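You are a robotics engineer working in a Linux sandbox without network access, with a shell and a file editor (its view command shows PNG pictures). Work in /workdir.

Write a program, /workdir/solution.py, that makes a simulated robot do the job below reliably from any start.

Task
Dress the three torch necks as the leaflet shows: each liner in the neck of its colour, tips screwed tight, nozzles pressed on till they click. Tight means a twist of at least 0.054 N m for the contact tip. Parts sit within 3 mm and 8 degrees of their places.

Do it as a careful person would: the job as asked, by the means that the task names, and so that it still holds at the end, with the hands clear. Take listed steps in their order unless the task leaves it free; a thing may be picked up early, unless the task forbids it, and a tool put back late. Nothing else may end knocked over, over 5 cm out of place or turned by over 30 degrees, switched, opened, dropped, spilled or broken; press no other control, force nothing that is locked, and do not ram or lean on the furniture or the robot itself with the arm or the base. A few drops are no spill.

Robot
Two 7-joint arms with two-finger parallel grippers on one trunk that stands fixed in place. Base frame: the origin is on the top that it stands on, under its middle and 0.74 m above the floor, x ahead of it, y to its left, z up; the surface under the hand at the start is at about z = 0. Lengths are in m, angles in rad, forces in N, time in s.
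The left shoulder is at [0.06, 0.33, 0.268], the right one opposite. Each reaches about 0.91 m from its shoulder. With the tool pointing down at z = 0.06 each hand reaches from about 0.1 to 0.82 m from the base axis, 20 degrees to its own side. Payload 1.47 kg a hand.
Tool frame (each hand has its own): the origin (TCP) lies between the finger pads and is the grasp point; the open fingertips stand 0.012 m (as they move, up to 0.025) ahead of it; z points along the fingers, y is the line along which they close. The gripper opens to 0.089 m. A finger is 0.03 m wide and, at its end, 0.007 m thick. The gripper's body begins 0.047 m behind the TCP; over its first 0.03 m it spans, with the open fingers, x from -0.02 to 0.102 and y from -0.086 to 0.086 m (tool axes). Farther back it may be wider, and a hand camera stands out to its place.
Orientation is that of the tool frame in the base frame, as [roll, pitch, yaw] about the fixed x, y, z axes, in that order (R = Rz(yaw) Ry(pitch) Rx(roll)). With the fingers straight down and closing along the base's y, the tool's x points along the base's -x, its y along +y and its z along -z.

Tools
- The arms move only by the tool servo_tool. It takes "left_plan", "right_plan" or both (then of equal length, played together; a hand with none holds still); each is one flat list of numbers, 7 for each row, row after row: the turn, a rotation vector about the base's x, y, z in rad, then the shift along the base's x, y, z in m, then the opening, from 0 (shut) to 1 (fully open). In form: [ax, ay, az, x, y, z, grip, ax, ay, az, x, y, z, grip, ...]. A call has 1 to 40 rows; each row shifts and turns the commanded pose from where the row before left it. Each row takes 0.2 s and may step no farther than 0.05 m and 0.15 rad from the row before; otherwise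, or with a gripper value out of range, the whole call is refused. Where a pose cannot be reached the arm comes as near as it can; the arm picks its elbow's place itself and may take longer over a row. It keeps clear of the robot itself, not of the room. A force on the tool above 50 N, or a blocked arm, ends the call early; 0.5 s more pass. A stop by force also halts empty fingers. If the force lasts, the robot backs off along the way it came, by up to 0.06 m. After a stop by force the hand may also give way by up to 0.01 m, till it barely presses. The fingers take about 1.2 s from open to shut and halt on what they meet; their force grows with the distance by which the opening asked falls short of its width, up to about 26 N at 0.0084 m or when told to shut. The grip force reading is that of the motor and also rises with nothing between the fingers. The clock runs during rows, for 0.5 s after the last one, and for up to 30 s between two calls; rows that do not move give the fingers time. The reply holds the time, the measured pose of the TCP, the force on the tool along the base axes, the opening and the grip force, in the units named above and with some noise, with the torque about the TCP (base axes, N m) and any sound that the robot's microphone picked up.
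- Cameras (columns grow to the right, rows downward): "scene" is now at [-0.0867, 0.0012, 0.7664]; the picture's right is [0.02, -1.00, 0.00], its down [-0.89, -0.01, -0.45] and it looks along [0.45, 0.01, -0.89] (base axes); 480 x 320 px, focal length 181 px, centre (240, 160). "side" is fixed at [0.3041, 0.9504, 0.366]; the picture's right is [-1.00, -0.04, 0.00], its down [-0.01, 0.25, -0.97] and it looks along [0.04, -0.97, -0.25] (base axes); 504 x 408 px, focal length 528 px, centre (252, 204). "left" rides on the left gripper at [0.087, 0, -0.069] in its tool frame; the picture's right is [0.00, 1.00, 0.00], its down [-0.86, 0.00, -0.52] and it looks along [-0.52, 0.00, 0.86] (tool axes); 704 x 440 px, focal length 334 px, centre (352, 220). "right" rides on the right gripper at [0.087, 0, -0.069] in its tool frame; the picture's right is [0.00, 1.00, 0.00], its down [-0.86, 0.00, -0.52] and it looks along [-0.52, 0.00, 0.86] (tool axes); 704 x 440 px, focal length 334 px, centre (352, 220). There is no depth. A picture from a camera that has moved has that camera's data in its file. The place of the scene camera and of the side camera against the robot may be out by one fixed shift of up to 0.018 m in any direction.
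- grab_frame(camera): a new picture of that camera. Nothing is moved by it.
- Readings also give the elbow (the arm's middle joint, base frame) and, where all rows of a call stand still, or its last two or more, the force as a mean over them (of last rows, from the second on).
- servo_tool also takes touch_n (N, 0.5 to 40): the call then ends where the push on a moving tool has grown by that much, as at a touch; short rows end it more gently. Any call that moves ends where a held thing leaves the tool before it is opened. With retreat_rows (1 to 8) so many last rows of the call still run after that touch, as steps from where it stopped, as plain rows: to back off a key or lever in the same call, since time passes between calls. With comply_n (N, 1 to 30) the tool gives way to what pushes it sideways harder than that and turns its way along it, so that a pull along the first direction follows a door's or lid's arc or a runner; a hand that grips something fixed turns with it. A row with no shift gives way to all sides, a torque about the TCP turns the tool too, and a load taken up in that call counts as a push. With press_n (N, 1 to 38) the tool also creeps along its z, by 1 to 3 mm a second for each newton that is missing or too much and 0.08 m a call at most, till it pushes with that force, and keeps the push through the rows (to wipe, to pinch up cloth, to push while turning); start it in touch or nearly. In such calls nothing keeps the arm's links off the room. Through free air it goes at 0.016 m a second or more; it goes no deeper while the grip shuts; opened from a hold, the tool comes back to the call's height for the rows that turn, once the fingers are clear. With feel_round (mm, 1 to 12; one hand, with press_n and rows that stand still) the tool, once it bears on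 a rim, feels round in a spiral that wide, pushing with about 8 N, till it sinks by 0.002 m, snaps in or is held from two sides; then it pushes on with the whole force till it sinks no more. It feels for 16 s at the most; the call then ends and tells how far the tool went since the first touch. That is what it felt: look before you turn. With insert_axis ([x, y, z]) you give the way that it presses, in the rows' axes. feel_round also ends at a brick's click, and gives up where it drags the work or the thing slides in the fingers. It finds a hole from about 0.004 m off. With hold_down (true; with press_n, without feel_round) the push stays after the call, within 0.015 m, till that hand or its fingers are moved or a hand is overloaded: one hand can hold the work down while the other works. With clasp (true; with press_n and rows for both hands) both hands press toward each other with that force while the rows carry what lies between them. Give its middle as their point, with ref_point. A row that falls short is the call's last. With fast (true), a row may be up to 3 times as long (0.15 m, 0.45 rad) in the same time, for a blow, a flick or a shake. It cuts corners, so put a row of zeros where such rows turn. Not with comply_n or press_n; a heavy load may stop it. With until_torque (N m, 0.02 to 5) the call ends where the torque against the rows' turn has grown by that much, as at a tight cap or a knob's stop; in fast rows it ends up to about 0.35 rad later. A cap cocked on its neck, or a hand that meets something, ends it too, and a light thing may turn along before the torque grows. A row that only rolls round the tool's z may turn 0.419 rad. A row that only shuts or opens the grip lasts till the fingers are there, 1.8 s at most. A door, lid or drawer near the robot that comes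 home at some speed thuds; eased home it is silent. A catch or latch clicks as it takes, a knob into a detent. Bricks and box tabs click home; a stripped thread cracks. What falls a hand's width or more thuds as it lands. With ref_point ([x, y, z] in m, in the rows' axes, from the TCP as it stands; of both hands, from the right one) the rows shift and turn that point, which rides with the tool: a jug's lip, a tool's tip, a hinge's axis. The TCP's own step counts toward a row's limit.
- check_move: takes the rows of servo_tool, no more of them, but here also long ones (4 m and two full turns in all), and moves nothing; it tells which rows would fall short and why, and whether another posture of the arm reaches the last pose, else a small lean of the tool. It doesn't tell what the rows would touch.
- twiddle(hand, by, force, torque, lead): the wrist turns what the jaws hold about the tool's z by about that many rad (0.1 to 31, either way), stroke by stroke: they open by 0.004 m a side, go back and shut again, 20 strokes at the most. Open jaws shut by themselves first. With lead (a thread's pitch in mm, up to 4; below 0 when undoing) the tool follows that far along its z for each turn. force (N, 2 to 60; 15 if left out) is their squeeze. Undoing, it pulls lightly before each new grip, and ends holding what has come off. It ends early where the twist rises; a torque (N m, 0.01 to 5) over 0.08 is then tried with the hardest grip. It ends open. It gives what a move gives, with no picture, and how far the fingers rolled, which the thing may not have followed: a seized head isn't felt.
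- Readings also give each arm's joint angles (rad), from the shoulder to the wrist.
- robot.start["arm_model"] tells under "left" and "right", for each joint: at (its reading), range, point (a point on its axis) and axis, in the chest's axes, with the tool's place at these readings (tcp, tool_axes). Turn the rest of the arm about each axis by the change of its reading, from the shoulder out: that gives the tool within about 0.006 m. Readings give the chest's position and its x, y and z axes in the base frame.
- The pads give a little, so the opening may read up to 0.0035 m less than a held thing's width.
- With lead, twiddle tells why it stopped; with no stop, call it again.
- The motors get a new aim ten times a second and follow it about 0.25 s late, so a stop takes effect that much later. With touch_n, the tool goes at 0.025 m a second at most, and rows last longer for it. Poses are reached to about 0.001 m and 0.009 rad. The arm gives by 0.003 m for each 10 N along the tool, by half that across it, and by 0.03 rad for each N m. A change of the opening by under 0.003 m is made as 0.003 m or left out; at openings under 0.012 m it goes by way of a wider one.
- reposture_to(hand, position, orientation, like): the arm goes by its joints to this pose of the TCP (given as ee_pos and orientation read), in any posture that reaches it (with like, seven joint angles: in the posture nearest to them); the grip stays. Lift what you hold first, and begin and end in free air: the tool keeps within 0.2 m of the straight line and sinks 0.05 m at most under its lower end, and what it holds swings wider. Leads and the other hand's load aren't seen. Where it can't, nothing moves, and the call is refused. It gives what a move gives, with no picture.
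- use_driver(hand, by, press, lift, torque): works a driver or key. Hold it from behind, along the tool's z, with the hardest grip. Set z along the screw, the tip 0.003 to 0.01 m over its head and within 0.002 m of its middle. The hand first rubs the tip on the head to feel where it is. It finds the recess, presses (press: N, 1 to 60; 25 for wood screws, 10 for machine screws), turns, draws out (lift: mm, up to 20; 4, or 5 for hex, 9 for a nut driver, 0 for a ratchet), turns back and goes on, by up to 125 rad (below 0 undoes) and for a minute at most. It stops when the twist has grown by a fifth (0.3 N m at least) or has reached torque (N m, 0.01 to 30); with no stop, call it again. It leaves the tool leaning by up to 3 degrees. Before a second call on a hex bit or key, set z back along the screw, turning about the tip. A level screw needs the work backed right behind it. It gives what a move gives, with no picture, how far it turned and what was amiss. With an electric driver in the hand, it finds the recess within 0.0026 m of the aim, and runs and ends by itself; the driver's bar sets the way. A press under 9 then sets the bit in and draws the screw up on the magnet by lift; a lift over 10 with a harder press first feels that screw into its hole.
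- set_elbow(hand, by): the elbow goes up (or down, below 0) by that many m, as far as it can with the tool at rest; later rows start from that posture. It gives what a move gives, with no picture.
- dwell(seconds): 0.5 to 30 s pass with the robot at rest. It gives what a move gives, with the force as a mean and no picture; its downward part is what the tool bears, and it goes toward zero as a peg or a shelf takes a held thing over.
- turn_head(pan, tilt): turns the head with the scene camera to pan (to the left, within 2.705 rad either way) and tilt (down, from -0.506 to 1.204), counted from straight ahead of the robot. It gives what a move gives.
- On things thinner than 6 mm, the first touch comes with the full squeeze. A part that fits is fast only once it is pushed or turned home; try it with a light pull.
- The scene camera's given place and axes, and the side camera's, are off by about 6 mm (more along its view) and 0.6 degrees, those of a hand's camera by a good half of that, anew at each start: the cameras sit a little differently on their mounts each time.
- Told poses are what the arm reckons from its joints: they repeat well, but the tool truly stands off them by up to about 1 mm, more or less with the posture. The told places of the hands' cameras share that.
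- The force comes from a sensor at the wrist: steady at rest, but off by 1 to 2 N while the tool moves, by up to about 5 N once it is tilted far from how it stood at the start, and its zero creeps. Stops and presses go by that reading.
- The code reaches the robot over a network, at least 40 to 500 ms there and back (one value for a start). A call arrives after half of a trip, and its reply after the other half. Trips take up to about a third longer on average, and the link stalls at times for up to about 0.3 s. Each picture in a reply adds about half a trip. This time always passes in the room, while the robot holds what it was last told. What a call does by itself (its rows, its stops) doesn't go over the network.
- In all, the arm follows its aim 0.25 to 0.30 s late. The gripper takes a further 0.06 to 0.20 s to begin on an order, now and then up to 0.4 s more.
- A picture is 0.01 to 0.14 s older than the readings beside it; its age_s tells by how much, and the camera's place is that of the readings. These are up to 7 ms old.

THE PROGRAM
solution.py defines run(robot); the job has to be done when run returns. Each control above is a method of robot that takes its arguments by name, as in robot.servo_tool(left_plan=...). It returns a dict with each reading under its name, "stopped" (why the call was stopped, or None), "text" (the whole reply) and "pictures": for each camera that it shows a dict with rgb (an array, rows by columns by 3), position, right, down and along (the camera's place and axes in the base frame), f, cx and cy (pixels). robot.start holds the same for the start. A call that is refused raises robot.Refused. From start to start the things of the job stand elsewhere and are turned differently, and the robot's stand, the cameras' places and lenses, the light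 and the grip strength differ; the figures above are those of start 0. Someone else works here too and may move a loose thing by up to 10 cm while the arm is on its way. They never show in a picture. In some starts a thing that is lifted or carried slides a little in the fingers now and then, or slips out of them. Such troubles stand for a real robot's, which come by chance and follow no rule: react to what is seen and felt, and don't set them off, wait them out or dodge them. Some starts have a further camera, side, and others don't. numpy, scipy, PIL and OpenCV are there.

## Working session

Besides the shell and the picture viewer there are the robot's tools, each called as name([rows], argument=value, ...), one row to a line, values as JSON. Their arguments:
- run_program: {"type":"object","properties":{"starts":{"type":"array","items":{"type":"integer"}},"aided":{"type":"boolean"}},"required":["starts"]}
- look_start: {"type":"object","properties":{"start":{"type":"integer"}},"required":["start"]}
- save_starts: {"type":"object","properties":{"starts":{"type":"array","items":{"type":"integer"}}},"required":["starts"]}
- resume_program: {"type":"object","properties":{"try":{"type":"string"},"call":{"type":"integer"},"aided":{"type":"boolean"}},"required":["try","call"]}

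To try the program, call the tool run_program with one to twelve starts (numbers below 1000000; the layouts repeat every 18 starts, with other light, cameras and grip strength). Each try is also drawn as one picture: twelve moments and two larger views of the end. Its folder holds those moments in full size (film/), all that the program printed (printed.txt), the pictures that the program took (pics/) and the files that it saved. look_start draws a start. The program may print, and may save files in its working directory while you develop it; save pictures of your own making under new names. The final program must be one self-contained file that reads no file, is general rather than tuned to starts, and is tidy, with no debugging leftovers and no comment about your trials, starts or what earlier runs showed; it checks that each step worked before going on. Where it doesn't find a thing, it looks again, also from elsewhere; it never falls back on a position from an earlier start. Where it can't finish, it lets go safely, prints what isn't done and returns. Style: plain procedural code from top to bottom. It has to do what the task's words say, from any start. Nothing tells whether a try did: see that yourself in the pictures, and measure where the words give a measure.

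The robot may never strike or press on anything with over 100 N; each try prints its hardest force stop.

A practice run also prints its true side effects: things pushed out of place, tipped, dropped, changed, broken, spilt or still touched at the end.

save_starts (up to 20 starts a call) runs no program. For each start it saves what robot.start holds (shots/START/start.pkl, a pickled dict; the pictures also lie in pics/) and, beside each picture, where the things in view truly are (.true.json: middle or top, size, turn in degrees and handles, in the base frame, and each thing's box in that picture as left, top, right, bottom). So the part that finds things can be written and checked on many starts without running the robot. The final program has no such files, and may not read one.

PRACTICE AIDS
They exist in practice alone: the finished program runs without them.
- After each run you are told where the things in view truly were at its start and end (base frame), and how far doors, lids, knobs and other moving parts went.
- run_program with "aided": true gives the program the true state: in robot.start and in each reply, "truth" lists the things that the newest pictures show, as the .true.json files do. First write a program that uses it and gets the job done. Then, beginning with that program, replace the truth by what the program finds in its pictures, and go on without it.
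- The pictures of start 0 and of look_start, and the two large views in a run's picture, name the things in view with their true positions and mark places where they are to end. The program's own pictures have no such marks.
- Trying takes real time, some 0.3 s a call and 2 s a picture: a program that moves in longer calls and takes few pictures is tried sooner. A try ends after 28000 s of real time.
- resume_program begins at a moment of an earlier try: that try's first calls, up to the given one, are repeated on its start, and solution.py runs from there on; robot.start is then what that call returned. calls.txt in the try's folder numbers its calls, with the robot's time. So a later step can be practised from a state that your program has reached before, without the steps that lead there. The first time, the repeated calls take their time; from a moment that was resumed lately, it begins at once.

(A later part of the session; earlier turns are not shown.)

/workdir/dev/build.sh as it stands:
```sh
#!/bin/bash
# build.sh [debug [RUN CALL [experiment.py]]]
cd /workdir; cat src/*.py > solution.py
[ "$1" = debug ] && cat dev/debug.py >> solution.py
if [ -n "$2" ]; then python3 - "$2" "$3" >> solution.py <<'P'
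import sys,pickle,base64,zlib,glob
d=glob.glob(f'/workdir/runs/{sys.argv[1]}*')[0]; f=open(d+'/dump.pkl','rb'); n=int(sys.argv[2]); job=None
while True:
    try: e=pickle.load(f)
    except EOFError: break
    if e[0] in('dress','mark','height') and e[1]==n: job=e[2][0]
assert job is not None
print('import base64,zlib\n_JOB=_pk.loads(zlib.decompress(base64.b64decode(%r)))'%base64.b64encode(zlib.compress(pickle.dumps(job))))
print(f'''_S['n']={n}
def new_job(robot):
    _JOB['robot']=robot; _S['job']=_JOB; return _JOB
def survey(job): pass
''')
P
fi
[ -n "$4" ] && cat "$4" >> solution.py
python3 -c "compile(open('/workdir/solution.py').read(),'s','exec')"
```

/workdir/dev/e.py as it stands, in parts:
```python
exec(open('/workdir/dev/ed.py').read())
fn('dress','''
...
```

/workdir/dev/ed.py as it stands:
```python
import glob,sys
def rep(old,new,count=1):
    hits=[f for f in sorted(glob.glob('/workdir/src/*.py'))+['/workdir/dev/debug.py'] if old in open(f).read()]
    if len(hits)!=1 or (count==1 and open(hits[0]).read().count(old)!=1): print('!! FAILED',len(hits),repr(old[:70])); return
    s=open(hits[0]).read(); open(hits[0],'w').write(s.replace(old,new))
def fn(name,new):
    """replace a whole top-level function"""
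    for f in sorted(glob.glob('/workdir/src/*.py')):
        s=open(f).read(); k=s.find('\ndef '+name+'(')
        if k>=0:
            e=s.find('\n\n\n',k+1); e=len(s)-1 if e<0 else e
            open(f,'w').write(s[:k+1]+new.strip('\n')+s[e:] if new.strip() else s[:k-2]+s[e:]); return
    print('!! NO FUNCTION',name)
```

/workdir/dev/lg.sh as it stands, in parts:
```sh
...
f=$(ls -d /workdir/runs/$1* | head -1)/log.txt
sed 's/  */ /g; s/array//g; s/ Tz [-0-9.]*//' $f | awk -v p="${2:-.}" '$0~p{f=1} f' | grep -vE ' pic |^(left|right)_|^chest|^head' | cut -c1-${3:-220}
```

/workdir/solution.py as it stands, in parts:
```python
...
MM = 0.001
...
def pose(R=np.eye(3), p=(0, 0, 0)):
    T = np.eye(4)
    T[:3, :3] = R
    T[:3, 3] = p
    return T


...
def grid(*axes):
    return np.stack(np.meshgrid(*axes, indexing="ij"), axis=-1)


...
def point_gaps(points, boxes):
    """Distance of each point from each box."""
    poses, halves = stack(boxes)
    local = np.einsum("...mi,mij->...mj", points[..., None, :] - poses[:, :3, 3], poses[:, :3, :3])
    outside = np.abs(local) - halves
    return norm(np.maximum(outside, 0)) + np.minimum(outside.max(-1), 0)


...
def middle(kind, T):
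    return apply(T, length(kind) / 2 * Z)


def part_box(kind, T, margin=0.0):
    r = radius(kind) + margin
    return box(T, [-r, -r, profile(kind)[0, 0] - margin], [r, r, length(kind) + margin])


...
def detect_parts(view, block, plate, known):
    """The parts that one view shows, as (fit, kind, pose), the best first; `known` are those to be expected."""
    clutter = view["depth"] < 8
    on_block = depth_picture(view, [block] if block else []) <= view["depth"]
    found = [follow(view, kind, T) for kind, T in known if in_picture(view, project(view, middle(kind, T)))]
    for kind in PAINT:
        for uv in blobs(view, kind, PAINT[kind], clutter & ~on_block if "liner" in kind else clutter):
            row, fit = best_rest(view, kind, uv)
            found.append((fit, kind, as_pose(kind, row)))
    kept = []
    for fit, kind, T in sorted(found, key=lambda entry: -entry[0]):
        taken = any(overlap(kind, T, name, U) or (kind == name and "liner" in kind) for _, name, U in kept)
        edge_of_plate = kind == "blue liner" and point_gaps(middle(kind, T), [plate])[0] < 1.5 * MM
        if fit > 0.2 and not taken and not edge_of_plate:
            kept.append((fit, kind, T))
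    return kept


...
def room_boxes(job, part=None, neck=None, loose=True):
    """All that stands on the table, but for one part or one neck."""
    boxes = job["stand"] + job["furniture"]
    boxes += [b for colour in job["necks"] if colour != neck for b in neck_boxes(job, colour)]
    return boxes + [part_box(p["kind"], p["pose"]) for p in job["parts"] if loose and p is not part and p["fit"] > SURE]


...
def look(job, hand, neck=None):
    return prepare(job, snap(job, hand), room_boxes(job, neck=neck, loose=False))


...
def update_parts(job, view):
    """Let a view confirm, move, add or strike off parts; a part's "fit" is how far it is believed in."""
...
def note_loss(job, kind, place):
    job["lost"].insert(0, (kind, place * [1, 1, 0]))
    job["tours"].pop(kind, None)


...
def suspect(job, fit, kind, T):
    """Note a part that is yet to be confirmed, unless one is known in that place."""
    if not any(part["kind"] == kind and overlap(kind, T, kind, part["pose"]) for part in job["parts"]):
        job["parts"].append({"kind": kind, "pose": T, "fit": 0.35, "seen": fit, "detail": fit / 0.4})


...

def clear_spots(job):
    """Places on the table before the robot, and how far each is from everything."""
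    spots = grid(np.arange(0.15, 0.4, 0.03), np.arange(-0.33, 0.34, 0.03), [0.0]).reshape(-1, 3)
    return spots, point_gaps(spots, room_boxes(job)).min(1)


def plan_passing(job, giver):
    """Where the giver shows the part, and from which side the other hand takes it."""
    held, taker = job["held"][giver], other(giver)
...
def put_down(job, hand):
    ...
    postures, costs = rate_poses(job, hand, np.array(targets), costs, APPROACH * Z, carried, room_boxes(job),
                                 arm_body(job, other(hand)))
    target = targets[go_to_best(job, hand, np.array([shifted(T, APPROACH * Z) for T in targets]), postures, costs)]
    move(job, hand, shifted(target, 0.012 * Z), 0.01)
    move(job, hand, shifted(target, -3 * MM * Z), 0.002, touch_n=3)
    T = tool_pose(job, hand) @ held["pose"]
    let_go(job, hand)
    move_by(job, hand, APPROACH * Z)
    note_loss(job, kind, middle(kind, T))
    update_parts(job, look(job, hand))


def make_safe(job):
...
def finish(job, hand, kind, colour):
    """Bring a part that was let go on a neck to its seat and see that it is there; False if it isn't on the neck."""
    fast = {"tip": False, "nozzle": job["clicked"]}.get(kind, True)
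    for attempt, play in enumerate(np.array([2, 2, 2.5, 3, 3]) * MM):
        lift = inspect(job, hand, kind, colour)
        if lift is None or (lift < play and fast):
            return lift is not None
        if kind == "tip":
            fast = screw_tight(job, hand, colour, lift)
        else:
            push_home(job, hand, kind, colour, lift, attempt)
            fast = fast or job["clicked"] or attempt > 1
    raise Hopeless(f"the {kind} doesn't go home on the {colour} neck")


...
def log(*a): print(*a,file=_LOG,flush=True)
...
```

```bash
cd /workdir; cat > dev/t.py <<'E'
exec(open('dev/ed.py').read())
rep('''        edge_of_plate = kind == "blue liner" and point_gaps(middle(kind, T), [plate])[0] < 1.5 * MM
        if fit > 0.2 and not taken and not edge_of_plate:
''','''        # The plate's bluish edge would pass for a liner.
        at_plate = T[2, 3] < 6 * MM and point_gaps(middle(kind, T) * [1, 1, 0], [plate])[0] < 4 * MM
        if fit > 0.2 and not taken and not (at_plate and kind == "blue liner"):
''')
fn('clear_spots','''
def clear_spots(job):
    """Places on the table before the robot, and how far each is from everything that is or may be there."""
    spots = grid(np.arange(0.15, 0.4, 0.03), np.arange(-0.33, 0.34, 0.03), [0.0]).reshape(-1, 3)
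    boxes = room_boxes(job, loose=False) + [part_box(part["kind"], part["pose"]) for part in job["parts"]]
    boxes += [part_box(kind, pose(p=place)) for kind, place in job["lost"][:3]]
    return spots, point_gaps(spots, boxes).min(1)
''')
rep('''    note_loss(job, kind, middle(kind, T))
    update_parts(job, look(job, hand))
''','''    note_loss(job, kind, middle(kind, T))
    suspect(job, 0, kind, T)
    update_parts(job, look(job, hand))
''')
rep('''            return lift is not None
''','''            return lift is not None or (kind == "nozzle" and job["clicked"])
''')
E
python3 dev/t.py
cat > dev/x7.py <<'E'
_push=push
def push(job,hand,way,force):
    if job['held'][hand] and len(job['dressed']['blue'])==5 and len(job['dressed']['red'])==4: log('skip gripped push'); return
    _push(job,hand,way,force)
E
dev/build.sh debug "" "" dev/x7.py; tail -5 solution.py
```

```text
    finally: log('cpu',round(_tm.process_time()),'wall',round(_tm.time()-_T0))
_push=push
def push(job,hand,way,force):
    if job['held'][hand] and len(job['dressed']['blue'])==5 and len(job['dressed']['red'])==4: log('skip gripped push'); return
    _push(job,hand,way,force)
```

run_program(starts=[82,83,84,85,86,87,88,89,90,91,92,93], aided=true)

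```text
start 82: the program ran to its end; ended at 1006 s after 533 calls; force stops 0; side effects: neck tip is still touched; picture: runs/028_start82/film.png
truly, at the start (base frame, m): blue wire liner middle [0.405, 0.3, 0.029], turned -90.0 degrees; insulator ring middle [0.251, -0.083, 0.006], turned -68.0 degrees; gas diffuser middle [0.232, 0.229, 0.007], turned 29.0 degrees; red wire liner middle [0.405, 0.25, 0.029], turned -90.0 degrees; insulator ring middle [0.35, 0.244, 0.006], turned 5.0 degrees; gas diffuser middle [0.318, 0.319, 0.007], turned -165.0 degrees; yellow wire liner middle [0.405, 0.35, 0.029], turned -90.0 degrees; insulator ring middle [0.261, 0.347, 0.006], turned -41.0 degrees; gas diffuser middle [0.453, 0.207, 0.007], turned -146.0 degrees; contact tip middle [0.453, -0.005, 0.006], turned -49.0 degrees; plated nozzle middle [0.365, -0.125, 0.013], turned 21.0 degrees; contact tip middle [0.266, 0.127, 0.006], turned 119.0 degrees; plated nozzle middle [0.283, -0.022, 0.013], turned 141.0 degrees; contact tip middle [0.242, -0.177, 0.006], turned -38.0 degrees; plated nozzle middle [0.33, -0.344, 0.013], turned 139.0 degrees; leaflet middle [0.596, -0.087, 0.133], turned -90.0 degrees
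truly, at the end (base frame, m): insulator ring middle [0.34, 0.135, 0.098], turned -80.0 degrees; gas diffuser middle [0.34, -0.035, 0.111], turned -176.0 degrees; insulator ring middle [0.341, -0.035, 0.098], turned 144.0 degrees; gas diffuser middle [0.339, 0.05, 0.111], turned 156.0 degrees; yellow wire liner middle [0.34, -0.035, 0.117], turned -135.0 degrees; insulator ring middle [0.34, 0.05, 0.098], turned 145.0 degrees; gas diffuser middle [0.34, 0.135, 0.111], turned 23.0 degrees; contact tip middle [0.34, 0.05, 0.137], turned -67.0 degrees; plated nozzle middle [0.365, -0.125, 0.013], turned 21.0 degrees; contact tip middle [0.149, 0.03, 0.074], turned 30.0 degrees; plated nozzle middle [0.283, -0.022, 0.013], turned 141.0 degrees; contact tip middle [0.34, 0.135, 0.137], turned 178.0 degrees; plated nozzle middle [0.33, -0.344, 0.013], turned 139.0 degrees
the fingers missed the ring; trying again
the right arm didn't keep to its way; trying again
the right arm didn't keep to its way; trying again
the right arm fell short; trying again
the left arm didn't keep to its way; trying again
the left arm didn't keep to its way; trying again
the left arm fell short; trying again
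the left arm fell short; trying again
the left arm fell short; trying again
the left arm fell short; trying again
the left arm didn't keep to its way; trying again

start 83: the program ran to its end; ended at 1470 s after 737 calls; force stops 0; side effects: none; picture: runs/028_start83/film.png
truly, at the start (base frame, m): blue wire liner middle [0.355, 0.15, 0.029], turned -90.0 degrees; insulator ring middle [0.225, -0.1, 0.006], turned 30.0 degrees; gas diffuser middle [0.371, -0.035, 0.007], turned -62.0 degrees; red wire liner middle [0.355, 0.1, 0.029], turned -90.0 degrees; insulator ring middle [0.253, 0.148, 0.006], turned -92.0 degrees; gas diffuser middle [0.213, -0.02, 0.007], turned 180.0 degrees; yellow wire liner middle [0.355, 0.2, 0.029], turned -90.0 degrees; insulator ring middle [0.146, 0.122, 0.006], turned 11.0 degrees; gas diffuser middle [0.297, 0.257, 0.007], turned -144.0 degrees; contact tip middle [0.371, 0.036, 0.006], turned -77.0 degrees; plated nozzle middle [0.023, -0.245, 0.013], turned 156.0 degrees; contact tip middle [0.343, -0.302, 0.006], turned 20.0 degrees; plated nozzle middle [0.215, -0.275, 0.013], turned -42.0 degrees; plated nozzle middle [0.211, -0.193, 0.013], turned -158.0 degrees; leaflet middle [0.545, -0.024, 0.133], turned -76.0 degrees
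truly, at the end (base frame, m): blue wire liner middle [0.289, -0.015, 0.117], turned 129.0 degrees; insulator ring middle [0.29, -0.185, 0.098], turned 4.0 degrees; gas diffuser middle [0.29, -0.1, 0.111], turned -54.0 degrees; red wire liner middle [0.29, -0.1, 0.117], turned -100.0 degrees; insulator ring middle [0.29, -0.1, 0.098], turned -110.0 degrees; gas diffuser middle [0.29, -0.185, 0.111], turned 163.0 degrees; yellow wire liner middle [0.291, -0.185, 0.117], turned -127.0 degrees; insulator ring middle [0.29, -0.015, 0.098], turned 154.0 degrees; gas diffuser middle [0.29, -0.015, 0.111], turned -110.0 degrees; contact tip middle [0.29, -0.185, 0.137], turned -99.0 degrees; plated nozzle middle [0.291, -0.185, 0.131], turned 76.0 degrees; contact tip middle [0.29, -0.015, 0.137], turned -96.0 degrees; plated nozzle middle [0.29, -0.099, 0.131], turned -80.0 degrees; contact tip middle [0.29, -0.1, 0.137], turned 105.0 degrees; plated nozzle middle [0.29, -0.015, 0.131], turned -116.0 degrees
the diffuser isn't as it was seen before; trying again
All three necks are dressed.

start 84: the program ran to its end; ended at 1536 s after 729 calls; force stops 0; side effects: none; picture: runs/028_start84/film.png
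truly, at the start (base frame, m): blue wire liner middle [0.405, 0.2, 0.029], turned -90.0 degrees; insulator ring middle [0.26, 0.32, 0.006], turned 167.0 degrees; gas diffuser middle [0.434, 0.304, 0.007], turned 118.0 degrees; red wire liner middle [0.405, 0.15, 0.029], turned -90.0 degrees; insulator ring middle [0.483, 0.273, 0.006], turned -75.0 degrees; gas diffuser middle [0.457, -0.105, 0.007], turned -70.0 degrees; yellow wire liner middle [0.405, 0.25, 0.029], turned -90.0 degrees; insulator ring middle [0.445, 0.068, 0.006], turned -165.0 degrees; gas diffuser middle [0.294, -0.015, 0.007], turned 66.0 degrees; contact tip middle [0.217, -0.152, 0.006], turned -91.0 degrees; plated nozzle middle [0.229, -0.259, 0.013], turned 143.0 degrees; contact tip middle [0.436, -0.367, 0.006], turned 69.0 degrees; plated nozzle middle [0.2, -0.078, 0.013], turned -165.0 degrees; contact tip middle [0.446, -0.153, 0.006], turned -121.0 degrees; plated nozzle middle [0.356, -0.245, 0.013], turned 12.0 degrees; leaflet middle [0.616, -0.042, 0.133], turned -100.0 degrees
truly, at the end (base frame, m): blue wire liner middle [0.34, 0.035, 0.117], turned 100.0 degrees; insulator ring middle [0.34, -0.135, 0.098], turned -10.0 degrees; gas diffuser middle [0.34, 0.035, 0.111], turned -99.0 degrees; red wire liner middle [0.34, -0.05, 0.117], turned -105.0 degrees; insulator ring middle [0.34, -0.049, 0.098], turned -129.0 degrees; gas diffuser middle [0.34, -0.05, 0.111], turned 40.0 degrees; yellow wire liner middle [0.34, -0.135, 0.117], turned -137.0 degrees; insulator ring middle [0.34, 0.035, 0.098], turned 156.0 degrees; gas diffuser middle [0.34, -0.135, 0.111], turned 28.0 degrees; contact tip middle [0.34, 0.035, 0.137], turned 95.0 degrees; plated nozzle middle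 [0.34, -0.134, 0.131], turned 66.0 degrees; plated nozzle middle [0.34, -0.05, 0.131], turned 80.0 degrees; contact tip middle [0.34, -0.05, 0.137], turned -136.0 degrees; plated nozzle middle [0.34, 0.036, 0.131], turned 86.0 degrees
the left arm didn't keep to its way; trying again
the left arm didn't keep to its way; trying again
the left arm fell short; trying again
the left arm fell short; trying again
All three necks are dressed.

start 85: the program ran to its end; ended at 1495 s after 714 calls; force stops 0; side effects: none; picture: runs/028_start85/film.png
truly, at the start (base frame, m): blue wire liner middle [0.355, 0.2, 0.029], turned -90.0 degrees; insulator ring middle [0.422, 0.161, 0.006], turned -129.0 degrees; gas diffuser middle [0.09, 0.004, 0.007], turned 157.0 degrees; red wire liner middle [0.355, 0.15, 0.029], turned -90.0 degrees; insulator ring middle [0.536, 0.247, 0.006], turned 33.0 degrees; gas diffuser middle [0.329, 0.379, 0.007], turned 10.0 degrees; yellow wire liner middle [0.355, 0.25, 0.029], turned -90.0 degrees; insulator ring middle [0.146, 0.029, 0.006], turned -73.0 degrees; gas diffuser middle [0.228, 0.104, 0.007], turned -4.0 degrees; contact tip middle [0.166, -0.075, 0.006], turned -20.0 degrees; plated nozzle middle [0.252, -0.029, 0.013], turned -91.0 degrees; contact tip middle [0.249, -0.099, 0.006], turned 88.0 degrees; plated nozzle middle [0.414, -0.452, 0.013], turned 40.0 degrees; contact tip middle [0.062, -0.146, 0.006], turned 30.0 degrees; plated nozzle middle [0.196, -0.16, 0.013], turned -10.0 degrees; leaflet middle [0.577, -0.089, 0.133], turned -90.0 degrees
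truly, at the end (base frame, m): blue wire liner middle [0.29, 0.035, 0.117], turned 95.0 degrees; insulator ring middle [0.29, 0.035, 0.098], turned -163.0 degrees; gas diffuser middle [0.29, -0.05, 0.111], turned -14.0 degrees; insulator ring middle [0.29, -0.05, 0.098], turned -9.0 degrees; gas diffuser middle [0.29, -0.135, 0.111], turned -177.0 degrees; yellow wire liner middle [0.29, -0.135, 0.117], turned -139.0 degrees; insulator ring middle [0.29, -0.135, 0.098], turned -56.0 degrees; gas diffuser middle [0.29, 0.035, 0.111], turned 154.0 degrees; contact tip middle [0.29, 0.035, 0.137], turned -88.0 degrees; plated nozzle middle [0.29, -0.135, 0.131], turned 58.0 degrees; contact tip middle [0.29, -0.135, 0.137], turned -37.0 degrees; plated nozzle middle [0.29, -0.05, 0.131], turned 102.0 degrees; contact tip middle [0.29, -0.05, 0.137], turned -95.0 degrees; plated nozzle middle [0.29, 0.035, 0.131], turned -94.0 degrees
the fingers missed the diffuser; trying again
All three necks are dressed.

start 86: the program ran to its end; ended at 1430 s after 730 calls; force stops 0; side effects: none; picture: runs/028_start86/film.png
truly, at the start (base frame, m): blue wire liner middle [0.355, 0.2, 0.029], turned -90.0 degrees; insulator ring middle [0.389, -0.184, 0.006], turned -63.0 degrees; gas diffuser middle [0.067, 0.128, 0.007], turned 64.0 degrees; red wire liner middle [0.355, 0.15, 0.029], turned -90.0 degrees; insulator ring middle [0.395, -0.128, 0.006], turned -123.0 degrees; gas diffuser middle [0.14, 0.063, 0.007], turned 136.0 degrees; yellow wire liner middle [0.355, 0.25, 0.029], turned -90.0 degrees; insulator ring middle [0.209, 0.233, 0.006], turned 178.0 degrees; gas diffuser middle [0.221, 0.276, 0.007], turned 67.0 degrees; contact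 tip middle [0.257, 0.144, 0.006], turned 53.0 degrees; plated nozzle middle [0.161, -0.016, 0.013], turned 127.0 degrees; contact tip middle [0.38, -0.259, 0.006], turned -180.0 degrees; plated nozzle middle [0.368, -0.065, 0.013], turned -81.0 degrees; contact tip middle [0.321, -0.285, 0.006], turned 99.0 degrees; plated nozzle middle [0.415, -0.405, 0.013], turned -178.0 degrees; leaflet middle [0.569, -0.001, 0.133], turned -100.0 degrees
truly, at the end (base frame, m): blue wire liner middle [0.29, 0.035, 0.117], turned 103.0 degrees; insulator ring middle [0.29, 0.035, 0.098], turned 138.0 degrees; gas diffuser middle [0.29, -0.05, 0.111], turned 40.0 degrees; red wire liner middle [0.29, -0.05, 0.117], turned -103.0 degrees; insulator ring middle [0.29, -0.05, 0.098], turned -76.0 degrees; gas diffuser middle [0.29, 0.035, 0.111], turned 158.0 degrees; yellow wire liner middle [0.29, -0.135, 0.117], turned -139.0 degrees; insulator ring middle [0.29, -0.135, 0.098], turned 31.0 degrees; gas diffuser middle [0.29, -0.135, 0.111], turned -119.0 degrees; contact tip middle [0.29, -0.135, 0.137], turned 91.0 degrees; plated nozzle middle [0.29, 0.035, 0.131], turned -94.0 degrees; contact tip middle [0.29, 0.035, 0.137], turned 104.0 degrees; plated nozzle middle [0.29, -0.136, 0.131], turned -34.0 degrees; contact tip middle [0.29, -0.05, 0.137], turned -91.0 degrees; plated nozzle middle [0.29, -0.05, 0.131], turned 95.0 degrees
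the tip isn't as it was seen before; trying again
the tip isn't as it was seen before; trying again
All three necks are dressed.

start 87: the program ran to its end; ended at 1481 s after 715 calls; force stops 0; side effects: none; picture: runs/028_start87/film.png
truly, at the start (base frame, m): blue wire liner middle [0.405, 0.1, 0.029], turned -90.0 degrees; insulator ring middle [0.095, 0.123, 0.006], turned -145.0 degrees; gas diffuser middle [0.213, -0.137, 0.007], turned 89.0 degrees; red wire liner middle [0.405, 0.05, 0.029], turned -90.0 degrees; insulator ring middle [0.341, 0.051, 0.006], turned -69.0 degrees; gas diffuser middle [0.443, -0.139, 0.007], turned -109.0 degrees; yellow wire liner middle [0.405, 0.15, 0.029], turned -90.0 degrees; insulator ring middle [0.264, -0.155, 0.006], turned 50.0 degrees; gas diffuser middle [0.352, 0.201, 0.007], turned -155.0 degrees; contact tip middle [0.181, -0.241, 0.006], turned 168.0 degrees; plated nozzle middle [0.259, -0.406, 0.013], turned 16.0 degrees; contact tip middle [0.194, -0.188, 0.006], turned 33.0 degrees; plated nozzle middle [0.156, -0.108, 0.013], turned 50.0 degrees; contact tip middle [0.329, -0.355, 0.006], turned 17.0 degrees; plated nozzle middle [0.403, -0.519, 0.013], turned 0.0 degrees; leaflet middle [0.617, -0.212, 0.133], turned -99.0 degrees
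truly, at the end (base frame, m): blue wire liner middle [0.34, -0.065, 0.117], turned 129.0 degrees; insulator ring middle [0.34, -0.149, 0.098], turned -20.0 degrees; gas diffuser middle [0.34, -0.065, 0.111], turned 46.0 degrees; red wire liner middle [0.34, -0.15, 0.117], turned -107.0 degrees; insulator ring middle [0.34, -0.065, 0.098], turned -75.0 degrees; gas diffuser middle [0.34, -0.235, 0.111], turned 62.0 degrees; yellow wire liner middle [0.34, -0.235, 0.117], turned -126.0 degrees; insulator ring middle [0.34, -0.235, 0.098], turned 36.0 degrees; gas diffuser middle [0.34, -0.15, 0.111], turned 165.0 degrees; contact tip middle [0.34, -0.235, 0.137], turned 42.0 degrees; plated nozzle middle [0.34, -0.235, 0.131], turned 85.0 degrees; contact tip middle [0.34, -0.15, 0.137], turned -167.0 degrees; plated nozzle middle [0.34, -0.064, 0.131], turned 75.0 degrees; contact tip middle [0.34, -0.065, 0.137], turned 105.0 degrees; plated nozzle middle [0.34, -0.15, 0.131], turned 97.0 degrees
the ring isn't as it was seen before; trying again
the ring isn't as it was seen before; trying again
the right arm didn't keep to its way; trying again
the right arm didn't keep to its way; trying again
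the right arm fell short; trying again
All three necks are dressed.

start 88: the program ran to its end; ended at 1520 s after 705 calls; force stops 0; side effects: none; picture: runs/028_start88/film.png
truly, at the start (base frame, m): blue wire liner middle [0.405, 0.3, 0.029], turned -90.0 degrees; insulator ring middle [0.448, 0.096, 0.006], turned -17.0 degrees; gas diffuser middle [0.451, -0.04, 0.007], turned 136.0 degrees; red wire liner middle [0.405, 0.25, 0.029], turned -90.0 degrees; insulator ring middle [0.21, 0.054, 0.006], turned 165.0 degrees; gas diffuser middle [0.394, 0.473, 0.007], turned -123.0 degrees; yellow wire liner middle [0.405, 0.35, 0.029], turned -90.0 degrees; insulator ring middle [0.348, 0.273, 0.006], turned -52.0 degrees; gas diffuser middle [0.129, 0.222, 0.007], turned -42.0 degrees; contact tip middle [0.283, -0.05, 0.006], turned 32.0 degrees; plated nozzle middle [0.192, -0.017, 0.013], turned -32.0 degrees; contact tip middle [0.42, -0.188, 0.006], turned 98.0 degrees; plated nozzle middle [0.18, -0.271, 0.013], turned -130.0 degrees; contact tip middle [0.412, -0.285, 0.006], turned -115.0 degrees; plated nozzle middle [0.325, -0.147, 0.013], turned -6.0 degrees; leaflet middle [0.633, 0.027, 0.133], turned -92.0 degrees
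truly, at the end (base frame, m): blue wire liner middle [0.34, 0.135, 0.117], turned 100.0 degrees; insulator ring middle [0.34, -0.035, 0.098], turned -148.0 degrees; gas diffuser middle [0.34, 0.05, 0.111], turned -36.0 degrees; red wire liner middle [0.34, 0.05, 0.117], turned -111.0 degrees; insulator ring middle [0.34, 0.051, 0.098], turned -171.0 degrees; gas diffuser middle [0.34, 0.135, 0.111], turned 151.0 degrees; yellow wire liner middle [0.34, -0.035, 0.117], turned -142.0 degrees; insulator ring middle [0.34, 0.135, 0.098], turned -72.0 degrees; gas diffuser middle [0.34, -0.035, 0.111], turned -171.0 degrees; contact tip middle [0.34, 0.05, 0.137], turned 115.0 degrees; plated nozzle middle [0.341, 0.05, 0.132], turned -85.0 degrees; contact tip middle [0.34, -0.035, 0.137], turned 105.0 degrees; plated nozzle middle [0.34, -0.033, 0.132], turned -9.0 degrees; contact tip middle [0.34, 0.135, 0.137], turned 106.0 degrees; plated nozzle middle [0.342, 0.134, 0.132], turned -97.0 degrees
the fingers missed the tip; trying again
the right arm didn't keep to its way; trying again
the right arm didn't keep to its way; trying again
the right arm fell short; trying again
All three necks are dressed.

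start 89: the program ran to its end; ended at 1452 s after 720 calls; force stops 0; side effects: none; picture: runs/028_start89/film.png
truly, at the start (base frame, m): blue wire liner middle [0.405, 0.1, 0.029], turned -90.0 degrees; insulator ring middle [0.173, -0.159, 0.006], turned 128.0 degrees; gas diffuser middle [0.164, -0.241, 0.007], turned -92.0 degrees; red wire liner middle [0.405, 0.05, 0.029], turned -90.0 degrees; insulator ring middle [0.341, 0.086, 0.006], turned -53.0 degrees; gas diffuser middle [0.397, 0.26, 0.007], turned 0.0 degrees; yellow wire liner middle [0.405, 0.15, 0.029], turned -90.0 degrees; insulator ring middle [0.339, 0.133, 0.006], turned 121.0 degrees; gas diffuser middle [0.179, -0.203, 0.007], turned 168.0 degrees; contact tip middle [0.263, -0.092, 0.006], turned 123.0 degrees; plated nozzle middle [0.216, -0.389, 0.013], turned -17.0 degrees; contact tip middle [0.25, -0.514, 0.006], turned -45.0 degrees; plated nozzle middle [0.458, -0.058, 0.013], turned 134.0 degrees; contact tip middle [0.468, -0.384, 0.006], turned 26.0 degrees; plated nozzle middle [0.444, -0.303, 0.013], turned 93.0 degrees; leaflet middle [0.615, -0.119, 0.133], turned -93.0 degrees
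truly, at the end (base frame, m): insulator ring middle [0.34, -0.235, 0.098], turned 49.0 degrees; gas diffuser middle [0.34, -0.235, 0.111], turned 34.0 degrees; insulator ring middle [0.339, -0.065, 0.098], turned -122.0 degrees; gas diffuser middle [0.34, -0.065, 0.111], turned -53.0 degrees; insulator ring middle [0.34, -0.15, 0.098], turned 99.0 degrees; gas diffuser middle [0.34, -0.15, 0.111], turned -69.0 degrees; contact tip middle [0.34, -0.065, 0.137], turned 98.0 degrees; plated nozzle middle [0.341, -0.234, 0.132], turned 62.0 degrees; contact tip middle [0.34, -0.235, 0.137], turned 99.0 degrees; plated nozzle middle [0.34, -0.152, 0.132], turned 101.0 degrees; plated nozzle middle [0.34, -0.065, 0.131], turned -90.0 degrees
the left arm didn't keep to its way; trying again
the left arm fell short; trying again
All three necks are dressed.

start 90: the program ran to its end; ended at 1433 s after 720 calls; force stops 0; side effects: none; picture: runs/028_start90/film.png
truly, at the start (base frame, m): blue wire liner middle [0.405, 0.3, 0.029], turned -90.0 degrees; insulator ring middle [0.471, -0.028, 0.006], turned 171.0 degrees; gas diffuser middle [0.512, 0.34, 0.007], turned 4.0 degrees; red wire liner middle [0.405, 0.25, 0.029], turned -90.0 degrees; insulator ring middle [0.235, 0.213, 0.006], turned 19.0 degrees; gas diffuser middle [0.465, 0.307, 0.007], turned 158.0 degrees; yellow wire liner middle [0.405, 0.35, 0.029], turned -90.0 degrees; insulator ring middle [0.254, 0.375, 0.006], turned 44.0 degrees; gas diffuser middle [0.474, 0.145, 0.007], turned 175.0 degrees; contact tip middle [0.183, 0.0, 0.006], turned -104.0 degrees; plated nozzle middle [0.361, -0.248, 0.013], turned 172.0 degrees; contact tip middle [0.261, -0.163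, 0.006], turned 114.0 degrees; plated nozzle middle [0.109, -0.22, 0.013], turned -59.0 degrees; contact tip middle [0.18, -0.356, 0.006], turned -160.0 degrees; plated nozzle middle [0.293, 0.012, 0.013], turned 71.0 degrees; leaflet middle [0.614, 0.065, 0.133], turned -87.0 degrees
truly, at the end (base frame, m): blue wire liner middle [0.34, 0.134, 0.117], turned 105.0 degrees; insulator ring middle [0.34, 0.135, 0.098], turned 168.0 degrees; gas diffuser middle [0.34, -0.035, 0.111], turned -49.0 degrees; red wire liner middle [0.34, 0.05, 0.117], turned -112.0 degrees; insulator ring middle [0.34, 0.05, 0.098], turned 179.0 degrees; gas diffuser middle [0.34, 0.05, 0.111], turned 120.0 degrees; yellow wire liner middle [0.34, -0.035, 0.117], turned -135.0 degrees; insulator ring middle [0.34, -0.035, 0.098], turned -144.0 degrees; gas diffuser middle [0.34, 0.135, 0.111], turned 168.0 degrees; contact tip middle [0.34, 0.05, 0.137], turned 103.0 degrees; plated nozzle middle [0.341, 0.135, 0.131], turned 94.0 degrees; contact tip middle [0.34, 0.135, 0.137], turned -93.0 degrees; plated nozzle middle [0.34, 0.05, 0.131], turned -175.0 degrees; contact tip middle [0.34, -0.035, 0.137], turned 104.0 degrees; plated nozzle middle [0.341, -0.035, 0.132], turned 112.0 degrees
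the right arm didn't keep to its way; trying again
the right arm didn't keep to its way; trying again
the right arm didn't keep to its way; trying again
All three necks are dressed.

start 91: the program ran to its end; ended at 1663 s after 760 calls; force stops 0; side effects: none; picture: runs/028_start91/film.png
truly, at the start (base frame, m): blue wire liner middle [0.305, 0.15, 0.029], turned -90.0 degrees; insulator ring middle [0.399, 0.249, 0.006], turned -96.0 degrees; gas diffuser middle [0.128, 0.197, 0.007], turned -66.0 degrees; red wire liner middle [0.305, 0.1, 0.029], turned -90.0 degrees; insulator ring middle [0.253, 0.199, 0.006], turned 57.0 degrees; gas diffuser middle [0.321, -0.117, 0.007], turned -143.0 degrees; yellow wire liner middle [0.305, 0.2, 0.029], turned -90.0 degrees; insulator ring middle [0.035, -0.106, 0.006], turned 149.0 degrees; gas diffuser middle [0.138, -0.031, 0.007], turned 3.0 degrees; contact tip middle [0.332, -0.397, 0.006], turned 102.0 degrees; plated nozzle middle [0.227, -0.305, 0.013], turned -169.0 degrees; contact tip middle [0.32, -0.311, 0.006], turned 142.0 degrees; plated nozzle middle [0.354, -0.224, 0.013], turned -179.0 degrees; contact tip middle [0.237, -0.36, 0.006], turned -123.0 degrees; plated nozzle middle [0.152, -0.303, 0.013], turned -91.0 degrees; leaflet middle [0.478, -0.127, 0.133], turned -86.0 degrees
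truly, at the end (base frame, m): blue wire liner middle [0.24, -0.014, 0.117], turned 127.0 degrees; insulator ring middle [0.24, -0.015, 0.098], turned -119.0 degrees; gas diffuser middle [0.24, -0.1, 0.111], turned 106.0 degrees; red wire liner middle [0.24, -0.1, 0.117], turned -107.0 degrees; insulator ring middle [0.24, -0.1, 0.098], turned -143.0 degrees; gas diffuser middle [0.24, -0.185, 0.111], turned -152.0 degrees; yellow wire liner middle [0.24, -0.185, 0.117], turned -151.0 degrees; insulator ring middle [0.24, -0.185, 0.098], turned -9.0 degrees; gas diffuser middle [0.239, -0.015, 0.111], turned 25.0 degrees; contact tip middle [0.24, -0.1, 0.137], turned 96.0 degrees; plated nozzle middle [0.24, -0.099, 0.131], turned -89.0 degrees; contact tip middle [0.24, -0.015, 0.137], turned 105.0 degrees; plated nozzle middle [0.24, -0.015, 0.131], turned 106.0 degrees; contact tip middle [0.24, -0.185, 0.137], turned -92.0 degrees; plated nozzle middle [0.24, -0.185, 0.131], turned 62.0 degrees
the right arm didn't keep to its way; trying again
All three necks are dressed.

start 92: the program ran to its end; ended at 1531 s after 692 calls; force stops 0; side effects: none; picture: runs/028_start92/film.png
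truly, at the start (base frame, m): blue wire liner middle [0.305, 0.25, 0.029], turned -90.0 degrees; insulator ring middle [0.093, 0.011, 0.006], turned -86.0 degrees; gas diffuser middle [0.054, 0.214, 0.007], turned 115.0 degrees; red wire liner middle [0.305, 0.2, 0.029], turned -90.0 degrees; insulator ring middle [0.115, 0.198, 0.006], turned -164.0 degrees; gas diffuser middle [0.261, 0.204, 0.007], turned 71.0 degrees; yellow wire liner middle [0.305, 0.3, 0.029], turned -90.0 degrees; insulator ring middle [0.257, 0.381, 0.006], turned -71.0 degrees; contact tip middle [0.407, -0.164, 0.006], turned -5.0 degrees; plated nozzle middle [0.002, -0.183, 0.013], turned -40.0 degrees; contact tip middle [0.159, -0.106, 0.006], turned -57.0 degrees; plated nozzle middle [0.339, 0.094, 0.013], turned 133.0 degrees; contact tip middle [0.446, -0.255, 0.006], turned -50.0 degrees; plated nozzle middle [0.237, -0.223, 0.013], turned -33.0 degrees; leaflet middle [0.518, 0.105, 0.133], turned -99.0 degrees
truly, at the end (base frame, m): insulator ring middle [0.24, 0.085, 0.098], turned 90.0 degrees; gas diffuser middle [0.24, -0.085, 0.111], turned -3.0 degrees; red wire liner middle [0.24, 0.0, 0.117], turned -83.0 degrees; insulator ring middle [0.24, 0.0, 0.098], turned 52.0 degrees; gas diffuser middle [0.24, 0.085, 0.111], turned -120.0 degrees; insulator ring middle [0.24, -0.085, 0.098], turned 99.0 degrees; contact tip middle [0.24, -0.085, 0.137], turned 85.0 degrees; plated nozzle middle [0.24, -0.085, 0.131], turned -100.0 degrees; contact tip middle [0.24, 0.085, 0.137], turned 82.0 degrees; plated nozzle middle [0.24, 0.085, 0.131], turned 111.0 degrees; contact tip middle [0.24, 0.0, 0.137], turned 97.0 degrees; plated nozzle middle [0.24, 0.0, 0.131],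 turned -83.0 degrees
All three necks are dressed.

start 93: the program ran to its end; ended at 1399 s after 751 calls; force stops 0; side effects: none; picture: runs/028_start93/film.png
truly, at the start (base frame, m): blue wire liner middle [0.405, 0.2, 0.029], turned -90.0 degrees; insulator ring middle [0.341, 0.164, 0.006], turned -113.0 degrees; gas diffuser middle [0.152, 0.36, 0.007], turned 75.0 degrees; red wire liner middle [0.405, 0.15, 0.029], turned -90.0 degrees; insulator ring middle [0.222, -0.077, 0.006], turned 162.0 degrees; gas diffuser middle [0.195, 0.007, 0.007], turned -133.0 degrees; yellow wire liner middle [0.405, 0.25, 0.029], turned -90.0 degrees; insulator ring middle [0.348, 0.299, 0.006], turned 113.0 degrees; gas diffuser middle [0.173, 0.305, 0.007], turned 117.0 degrees; contact tip middle [0.439, 0.027, 0.006], turned 2.0 degrees; plated nozzle middle [0.106, -0.158, 0.013], turned 6.0 degrees; contact tip middle [0.214, -0.293, 0.006], turned -45.0 degrees; plated nozzle middle [0.457, -0.128, 0.013], turned 109.0 degrees; contact tip middle [0.242, -0.16, 0.006], turned -170.0 degrees; plated nozzle middle [0.426, -0.245, 0.013], turned -23.0 degrees; leaflet middle [0.622, -0.076, 0.133], turned -81.0 degrees
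truly, at the end (base frame, m): insulator ring middle [0.34, -0.05, 0.098], turned -133.0 degrees; gas diffuser middle [0.34, -0.135, 0.111], turned -129.0 degrees; red wire liner middle [0.34, -0.05, 0.117], turned -109.0 degrees; insulator ring middle [0.34, 0.035, 0.098], turned 180.0 degrees; gas diffuser middle [0.34, 0.035, 0.111], turned -114.0 degrees; insulator ring middle [0.34, -0.135, 0.098], turned 69.0 degrees; gas diffuser middle [0.34, -0.05, 0.111], turned -68.0 degrees; contact tip middle [0.34, -0.05, 0.137], turned -105.0 degrees; plated nozzle middle [0.34, -0.135, 0.131], turned 77.0 degrees; contact tip middle [0.34, -0.135, 0.137], turned 90.0 degrees; plated nozzle middle [0.34, -0.05, 0.131], turned -172.0 degrees; contact tip middle [0.34, 0.035, 0.137], turned 90.0 degrees; plated nozzle middle [0.341, 0.034, 0.132], turned 90.0 degrees
the left arm didn't keep to its way; trying again
the left arm didn't keep to its way; trying again
All three necks are dressed.
```

```bash
cd /workdir; for s in 82 84 87; do echo "--- $s"; sed 's/  */ /g; s/array//g; s/ Tz [-0-9.]*//' runs/028_start$s/log.txt | grep -v " pic " | grep -B4 -E "!!! the (left|right) arm" | cut -c1-330; done
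```

```text
--- 82
 365 reposture_to REFUSED it found no way there; nothing moved [ 0.39 -0.28 -0.47 2.8 -2.21 -0.9 -0.78] [ 0.82 0.09 -0.17 2.12 -0.74 0.43 -1.55]
 366 servo r 575.8 [419.9 -87.6 208.2] F [-0.6, -1.9, -1.1] w 0.0125 e [ 0.1 -0.6 -0.1] [-5. -2. -2.] 
 367 servo r 579.0 [530.6 -42.8 242.1] F [-0.5, -2.3, -0.5] w 0.0125 e [-0.4 0.2 -0.4] [ 2. -1. 1.] 
 368 servo r 580.3 [541.2 12.3 243.7] F [-0.4, -1.9, -0.5] w 0.0125 e [ 0. 0.1 -0. ] [ 3. -1. 0.] 
!!! the right arm didn't keep to its way; trying again
--
 369 reposture_to REFUSED it found no way there; nothing moved [-1.56 -0.97 1.56 1.56 -2.05 -0.93 0.31] [ 0.16 -0.15 0.52 1.7 -0.68 0.42 -0.66]
 370 servo r 584.8 [458.6 168.7 557.4] F [-0.5, -2.7, -0.9] w 0.0119 e [ 0.8 -1.2 0.5] [-5. 2. -1.] 
 371 servo r 587.7 [445.7 92.2 741.2] F [-0.9, -3.0, -1.0] w 0.0119 e [ 0.4 -0.5 0.6] [-7. -2. 1.] 
 372 servo r 589.9 [534.2 59.1 614.9] F [-0.9, -2.8, -0.8] w 0.0119 e [-0.2 -0.5 -0.5] [-3. 1. 3.] 
!!! the right arm didn't keep to its way; trying again
--
bring_to_neck right tip blue
 373 repos r 593.4 [323. 83.4 926.6] F [-0.7, -2.7, -1.1] w 0.0119 e [-0.7 0.5 0.1] [-0. -3. 1.] 
 374 reposture_to REFUSED it found no way there; nothing moved [-1.17 -0.5 0.89 0.86 -1.37 -0.59 0.57] [ 0.29 0.01 0.29 1.47 -0.45 0.53 -1.62]
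 375 servo r 595.2 [ 347.9 -39.1 1002. ] F [-0.9, -2.8, -1.0] w 0.0119 e [ -5. 23.1 -16. ] [-41. 12. 38.] (([-1.38, -0.41, 0.78, 0.62, -1.57, -0.49, 0.96]), np.int64(0)) ['right hand out of reach, approached as far as the arm can: row 6 (row 6: the arm is stretched; short by 0.029 ']
!!! the right arm fell short; trying again
--
 508 reposture_to REFUSED it found no way there; nothing moved [ 0.62 -0.37 -0.42 2.9 -1.82 -0.89 -0.86] [ 0.83 -0.13 -0.15 2.38 -0.61 0.39 -1.74]
 509 servo l 967.8 [358.2 23. 239.7] F [-0.1, 0.5, -0.3] w 0.0119 e [0.1 0.4 0.6] [2. 1. 0.] 
 510 servo l 969.6 [454.5 20.5 244.2] F [0.0, 0.5, -0.2] w 0.0119 e [0.6 0.3 0.1] [ 1. -1. -1.] 
 511 servo l 970.9 [472.7 17.1 231.7] F [-0.5, 0.7, -0.1] w 0.0119 e [ 0.8 0.7 -0.2] [ 1. -1. 2.] 
!!! the left arm didn't keep to its way; trying again
--
 512 reposture_to REFUSED it found no way there; nothing moved [-1.33 -0.56 1.7 1.83 -2.48 -0.7 0.38] [ 0.16 -0.19 0.57 2.02 -0.83 0.45 -0.81]
 513 servo l 973.5 [ 472.2 -111.6 402.5] F [-0.2, 0.9, -0.5] w 0.0119 e [-0.5 -0.7 1.6] [-0. -3. -6.] 
 514 servo l 974.9 [ 490.7 -100.9 510.4] F [0.0, 0.4, -0.4] w 0.0119 e [-0.4 -0.3 -1.4] [ 7. -2. -6.] 
 515 servo l 976.4 [512.6 -52.1 442.2] F [0.2, 0.8, -0.5] w 0.0119 e [ 0.1 0.7 -1.9] [ 2. -0. -5.] 
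!!! the left arm didn't keep to its way; trying again
--
 516 reposture_to REFUSED it found no way there; nothing moved [-1.3 -0.83 1.29 1.41 -2.21 -0.85 1.12] [ 0.17 -0.28 0.43 1.88 -0.74 0.4 2.06]
 517 servo l 979.4 [ 437.8 -123.9 649.6] F [0.7, 1.1, -0.3] w 0.0119 e [0.5 0.4 1.3] [-5. 3. 0.] 
 518 servo l 982.0 [458. -47.8 737.8] F [-0.2, 1.1, -0.7] w 0.0119 e [ 0.5 -0. 0. ] [-1. 2. 3.] 
 519 servo l 983.2 [471.4 -40.6 710.3] F [0.3, 1.0, -0.4] w 0.0119 e [-59.9 -32.8 122.3] [ 590. -621. -162.] (([-1.3 , -0.95, 0.72, 1.38, -1.56, -0.8 , 3.05]), np.int64(0)) ['left hand out of reach, approached as far as the arm can: row 2 (row 2: joint 7 at its end (1 is at the should']
!!! the left arm fell short; trying again
--
 522 repos l 990.0 [469.6 -49.5 456.4] F [0.2, 0.9, -0.1] w 0.0119 e [ 0.4 -0.1 0.2] [-1. -3. -2.] 
 523 reposture_to REFUSED it found no way there; nothing moved [-0.39 -0.35 0.81 1.97 -1.95 -0.36 2.7 ] [ 0.74 -0.31 0.26 2.49 -0.7 0.33 2.56]
 524 servo l 991.5 [436.9 -90.8 447.8] F [0.2, 0.9, 0.0] w 0.0119 e [ 0.4 0.1 -0.1] [ 2. -4. 2.] 
 525 servo l 992.5 [428.1 -93. 430.6] F [0.4, 0.9, -0.3] w 0.0119 e [26.8 5.4 46.9] [ 114. -239. -133.] (([-0.66, -0.69, 1.01, 2.08, -1.57, -0.53, 3.08]), np.int64(0)) ['left hand out of reach, approached as far as the arm can: row 2 (row 2: joint 7 at its end (1 is at the should']
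!!! the left arm fell short; trying again
make_safe
put_down left
 526 reposture_to REFUSED it found no way there; nothing moved [-0.66 -0.69 1.01 2.08 -1.57 -0.53 3.08] [ 1.28 -0.3 0. 2.77 0. 0.67 1.65]
 527 servo l 995.1 [425.5 -92.3 434.1] F [-0.1, 1.0, -0.7] w 0.0119 e [ 32.5 -1. -38.5] [198. -26. -84.] (([-0.61, -0.66, 0.99, 2.1 , -1.57, -0.49, 3.06]), np.int64(0)) ['left hand out of reach, approached as far as the arm can: row 1 (row 1: joint 7 at its end (1 is at the should']
!!! the left arm fell short; trying again
make_safe
put_down left
 528 reposture_to REFUSED it found no way there; nothing moved [-0.61 -0.66 0.99 2.1 -1.57 -0.49 3.06] [ 1.28 -0.3 0. 2.77 0. 0.67 0.87]
 529 servo l 997.7 [417.2 -91.4 440.7] F [0.1, 0.8, 0.0] w 0.0119 e [ 23.6 -0.8 -21.7] [-13. 71. -13.] (([-0.56, -0.68, 0.95, 2.12, -1.56, -0.48, 3.05]), np.int64(0)) ['left hand out of reach, approached as far as the arm can: row 1 (row 1: joint 7 at its end (1 is at the should']
!!! the left arm fell short; trying again
--
 530 reposture_to REFUSED it found no way there; nothing moved [-0.56 -0.68 0.95 2.12 -1.56 -0.48 3.05] [ 1.28 -0.3 0. 2.77 0. 0.67 0.09]
 531 servo l 1001.7 [389.4 -87.9 464.7] F [0.1, 0.8, -0.5] w 0.0119 e [ 0.3 -0.5 1. ] [-2. -2. 3.] 
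 532 servo l 1003.5 [332.7 -64.8 297.7] F [-0.2, 0.5, 0.3] w 0.0119 e [ 0.1 -0.4 -0.2] [-1. -2. 1.] 
 533 servo l 1006.2 [149.2 30.2 97.5] F [-0.2, 0.5, -0.1] w 0.0119 e [-0.7 -0.1 1. ] [-4. -3. 1.] 
!!! the left arm didn't keep to its way; trying again
--- 84
 358 reposture_to REFUSED it found no way there; nothing moved [ 0.03 -0.33 0.33 2.56 -1.31 -0.42 -1.15] [ 0.81 -0.18 0. 2.31 0. 1.01 -2.2 ]
 359 servo l 636.7 [492.7 37.3 305.8] F [-0.2, -0.4, -2.2] w 0.0119 e [ 0.7 0. -0. ] [-4. 3. 1.] 
 360 servo l 639.1 [464.4 51.1 253.6] F [0.5, 0.6, -1.3] w 0.0119 e [ 0.1 -0.5 0.6] [ 1. -3. 0.] 
 361 servo l 641.8 [341.5 34.8 202.9] F [-0.5, 0.0, -0.5] w 0.0119 e [ 0. -0.1 0.2] [-3. -1. 3.] 
!!! the left arm didn't keep to its way; trying again
--
 363 reposture_to REFUSED it found no way there; nothing moved [-0.64 -0.54 1.12 1.96 -1.59 -0.52 -0.32] [ 0.81 -0.18 0. 2.31 0. 1.01 -1.41]
 364 servo l 646.5 [461. -87.6 535.2] F [1.4, 1.3, -2.7] w 0.0119 e [ 0.2 -0.2 -0.4] [4. 2. 3.] 
 365 servo l 648.5 [488.1 -3.3 396.8] F [0.9, 0.7, -2.0] w 0.0119 e [ 0.4 0.2 -0.5] [-0. 0. -0.] 
 366 servo l 651.2 [341. 35.5 203.1] F [-0.9, -0.1, -0.4] w 0.0119 e [-0.3 0.3 0.4] [ 3. -0. 5.] 
!!! the left arm didn't keep to its way; trying again
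--
 367 repos l 653.9 [ 384.7 -148.4 479.7] F [1.3, 1.6, -2.7] w 0.0119 e [ 0.3 -0.2 -0.4] [-1. 5. -2.] 
 368 reposture_to REFUSED it found no way there; nothing moved [-0.61 -0.62 1.03 1.97 -1.51 -0.58 1.44] [ 0.81 -0.17 0. 2.31 -0. 1.01 2.52]
 369 servo l 657.1 [455. -72.5 568. ] F [1.3, 1.6, -2.7] w 0.0119 e [-0.2 -0.3 0. ] [ 3. -0. -3.] 
 370 servo l 658.3 [460.1 -62.4 548.7] F [1.0, 1.7, -2.7] w 0.0119 e [-29.8 -65.7 135.8] [ 480. -708. -481.] (([-1.05, -1. , 0.86, 1.78, -1.58, -0.8 , 3.05]), np.int64(0)) ['left hand out of reach, approached as far as the arm can: row 2 (row 2: joint 7 at its end (1 is at the should']
!!! the left arm fell short; trying again
make_safe
put_down left
 371 reposture_to REFUSED it found no way there; nothing moved [-1.05 -1. 0.86 1.78 -1.58 -0.8 3.05] [ 1.06 -0.43 0. 2.73 0. 0.84 2.21]
 372 servo l 662.1 [455.2 -58. 558.7] F [1.6, 1.6, -3.0] w 0.0119 e [ 51.6 -53.4 -127.9] [691. 56. -23.] (([-1.05, -1.02, 0.83, 1.81, -1.54, -0.82, 3.06]), np.int64(0)) ['left hand out of reach, approached as far as the arm can: row 1 (row 1: joint 7 at its end (1 is at the should']
!!! the left arm fell short; trying again
--- 87
 424 reposture_to REFUSED it found no way there; nothing moved [ 0.52 -0.04 0.16 2.56 -1.28 -0.37 -0.66] [ 0.55 -0.24 0.07 2.55 -0.64 0.34 -1.54]
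 425 servo r 818.2 [390.8 42.8 201.4] F [-0.3, 0.6, -0.5] w 0.012 e [-0.2 0.3 -0.4] [ 1. -3. 3.] 
 426 servo r 819.6 [434.1 -6.8 210.5] F [-0.5, 0.8, 0.2] w 0.012 e [-0.4 0.3 -0. ] [-3. -1. -3.] 
 427 servo r 820.8 [448.7 -61.8 212.8] F [0.0, -0.2, 0.1] w 0.012 e [-0.5 -0.2 -0. ] [4. 5. 1.] 
!!! the right arm didn't keep to its way; trying again
--
 428 reposture_to REFUSED it found no way there; nothing moved [-1.14 -0.7 1.38 2.1 -2.17 -0.72 0.23] [ 0. -0.53 0.46 2.39 -0.73 0.46 -1.01]
 429 servo r 823.2 [495.1 3.1 352.6] F [-0.8, -0.2, 0.8] w 0.012 e [ 0.5 -0.2 0.2] [-0. -0. -3.] 
 430 servo r 824.8 [516.1 -47.8 446.4] F [0.6, 0.2, 0.1] w 0.012 e [-0.1 -0.7 0.5] [-7. -5. -3.] 
 431 servo r 826.4 [ 509.5 -134.1 398.4] F [-0.1, 0.5, 0.1] w 0.012 e [ 0.3 -0.3 -0.1] [-6. -1. -5.] 
!!! the right arm didn't keep to its way; trying again
--
 434 reposture_to REFUSED it found no way there; nothing moved [-0.78 -0.7 0.79 2.05 -2.01 -0.54 1.18] [ 0.12 -0.53 0.26 2.37 -0.68 0.52 2.1 ]
 435 servo r 833.1 [516.7 -86.9 541. ] F [0.0, 0.5, 0.2] w 0.012 e [-0.4 -0.6 0.3] [-1. -1. 0.] 
 436 servo r 835.5 [ 532.3 -141.7 531.3] F [-0.2, 0.7, 0.3] w 0.012 e [-0.2 -0.2 0.5] [-7. -2. 1.] 
 437 servo r 836.6 [ 530.2 -148.3 508.2] F [-0.3, 0.5, 0.3] w 0.012 e [12.1 32.8 94.5] [-548. -290. 325.] (([-1.46, -1.24, 0.71, 1.96, -1.62, -1.01, 3.06]), np.int64(0)) ['right hand out of reach, approached as far as the arm can: row 2 (row 2: joint 7 at its end (1 is at the shoul']
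!!! the right arm fell short; trying again
```

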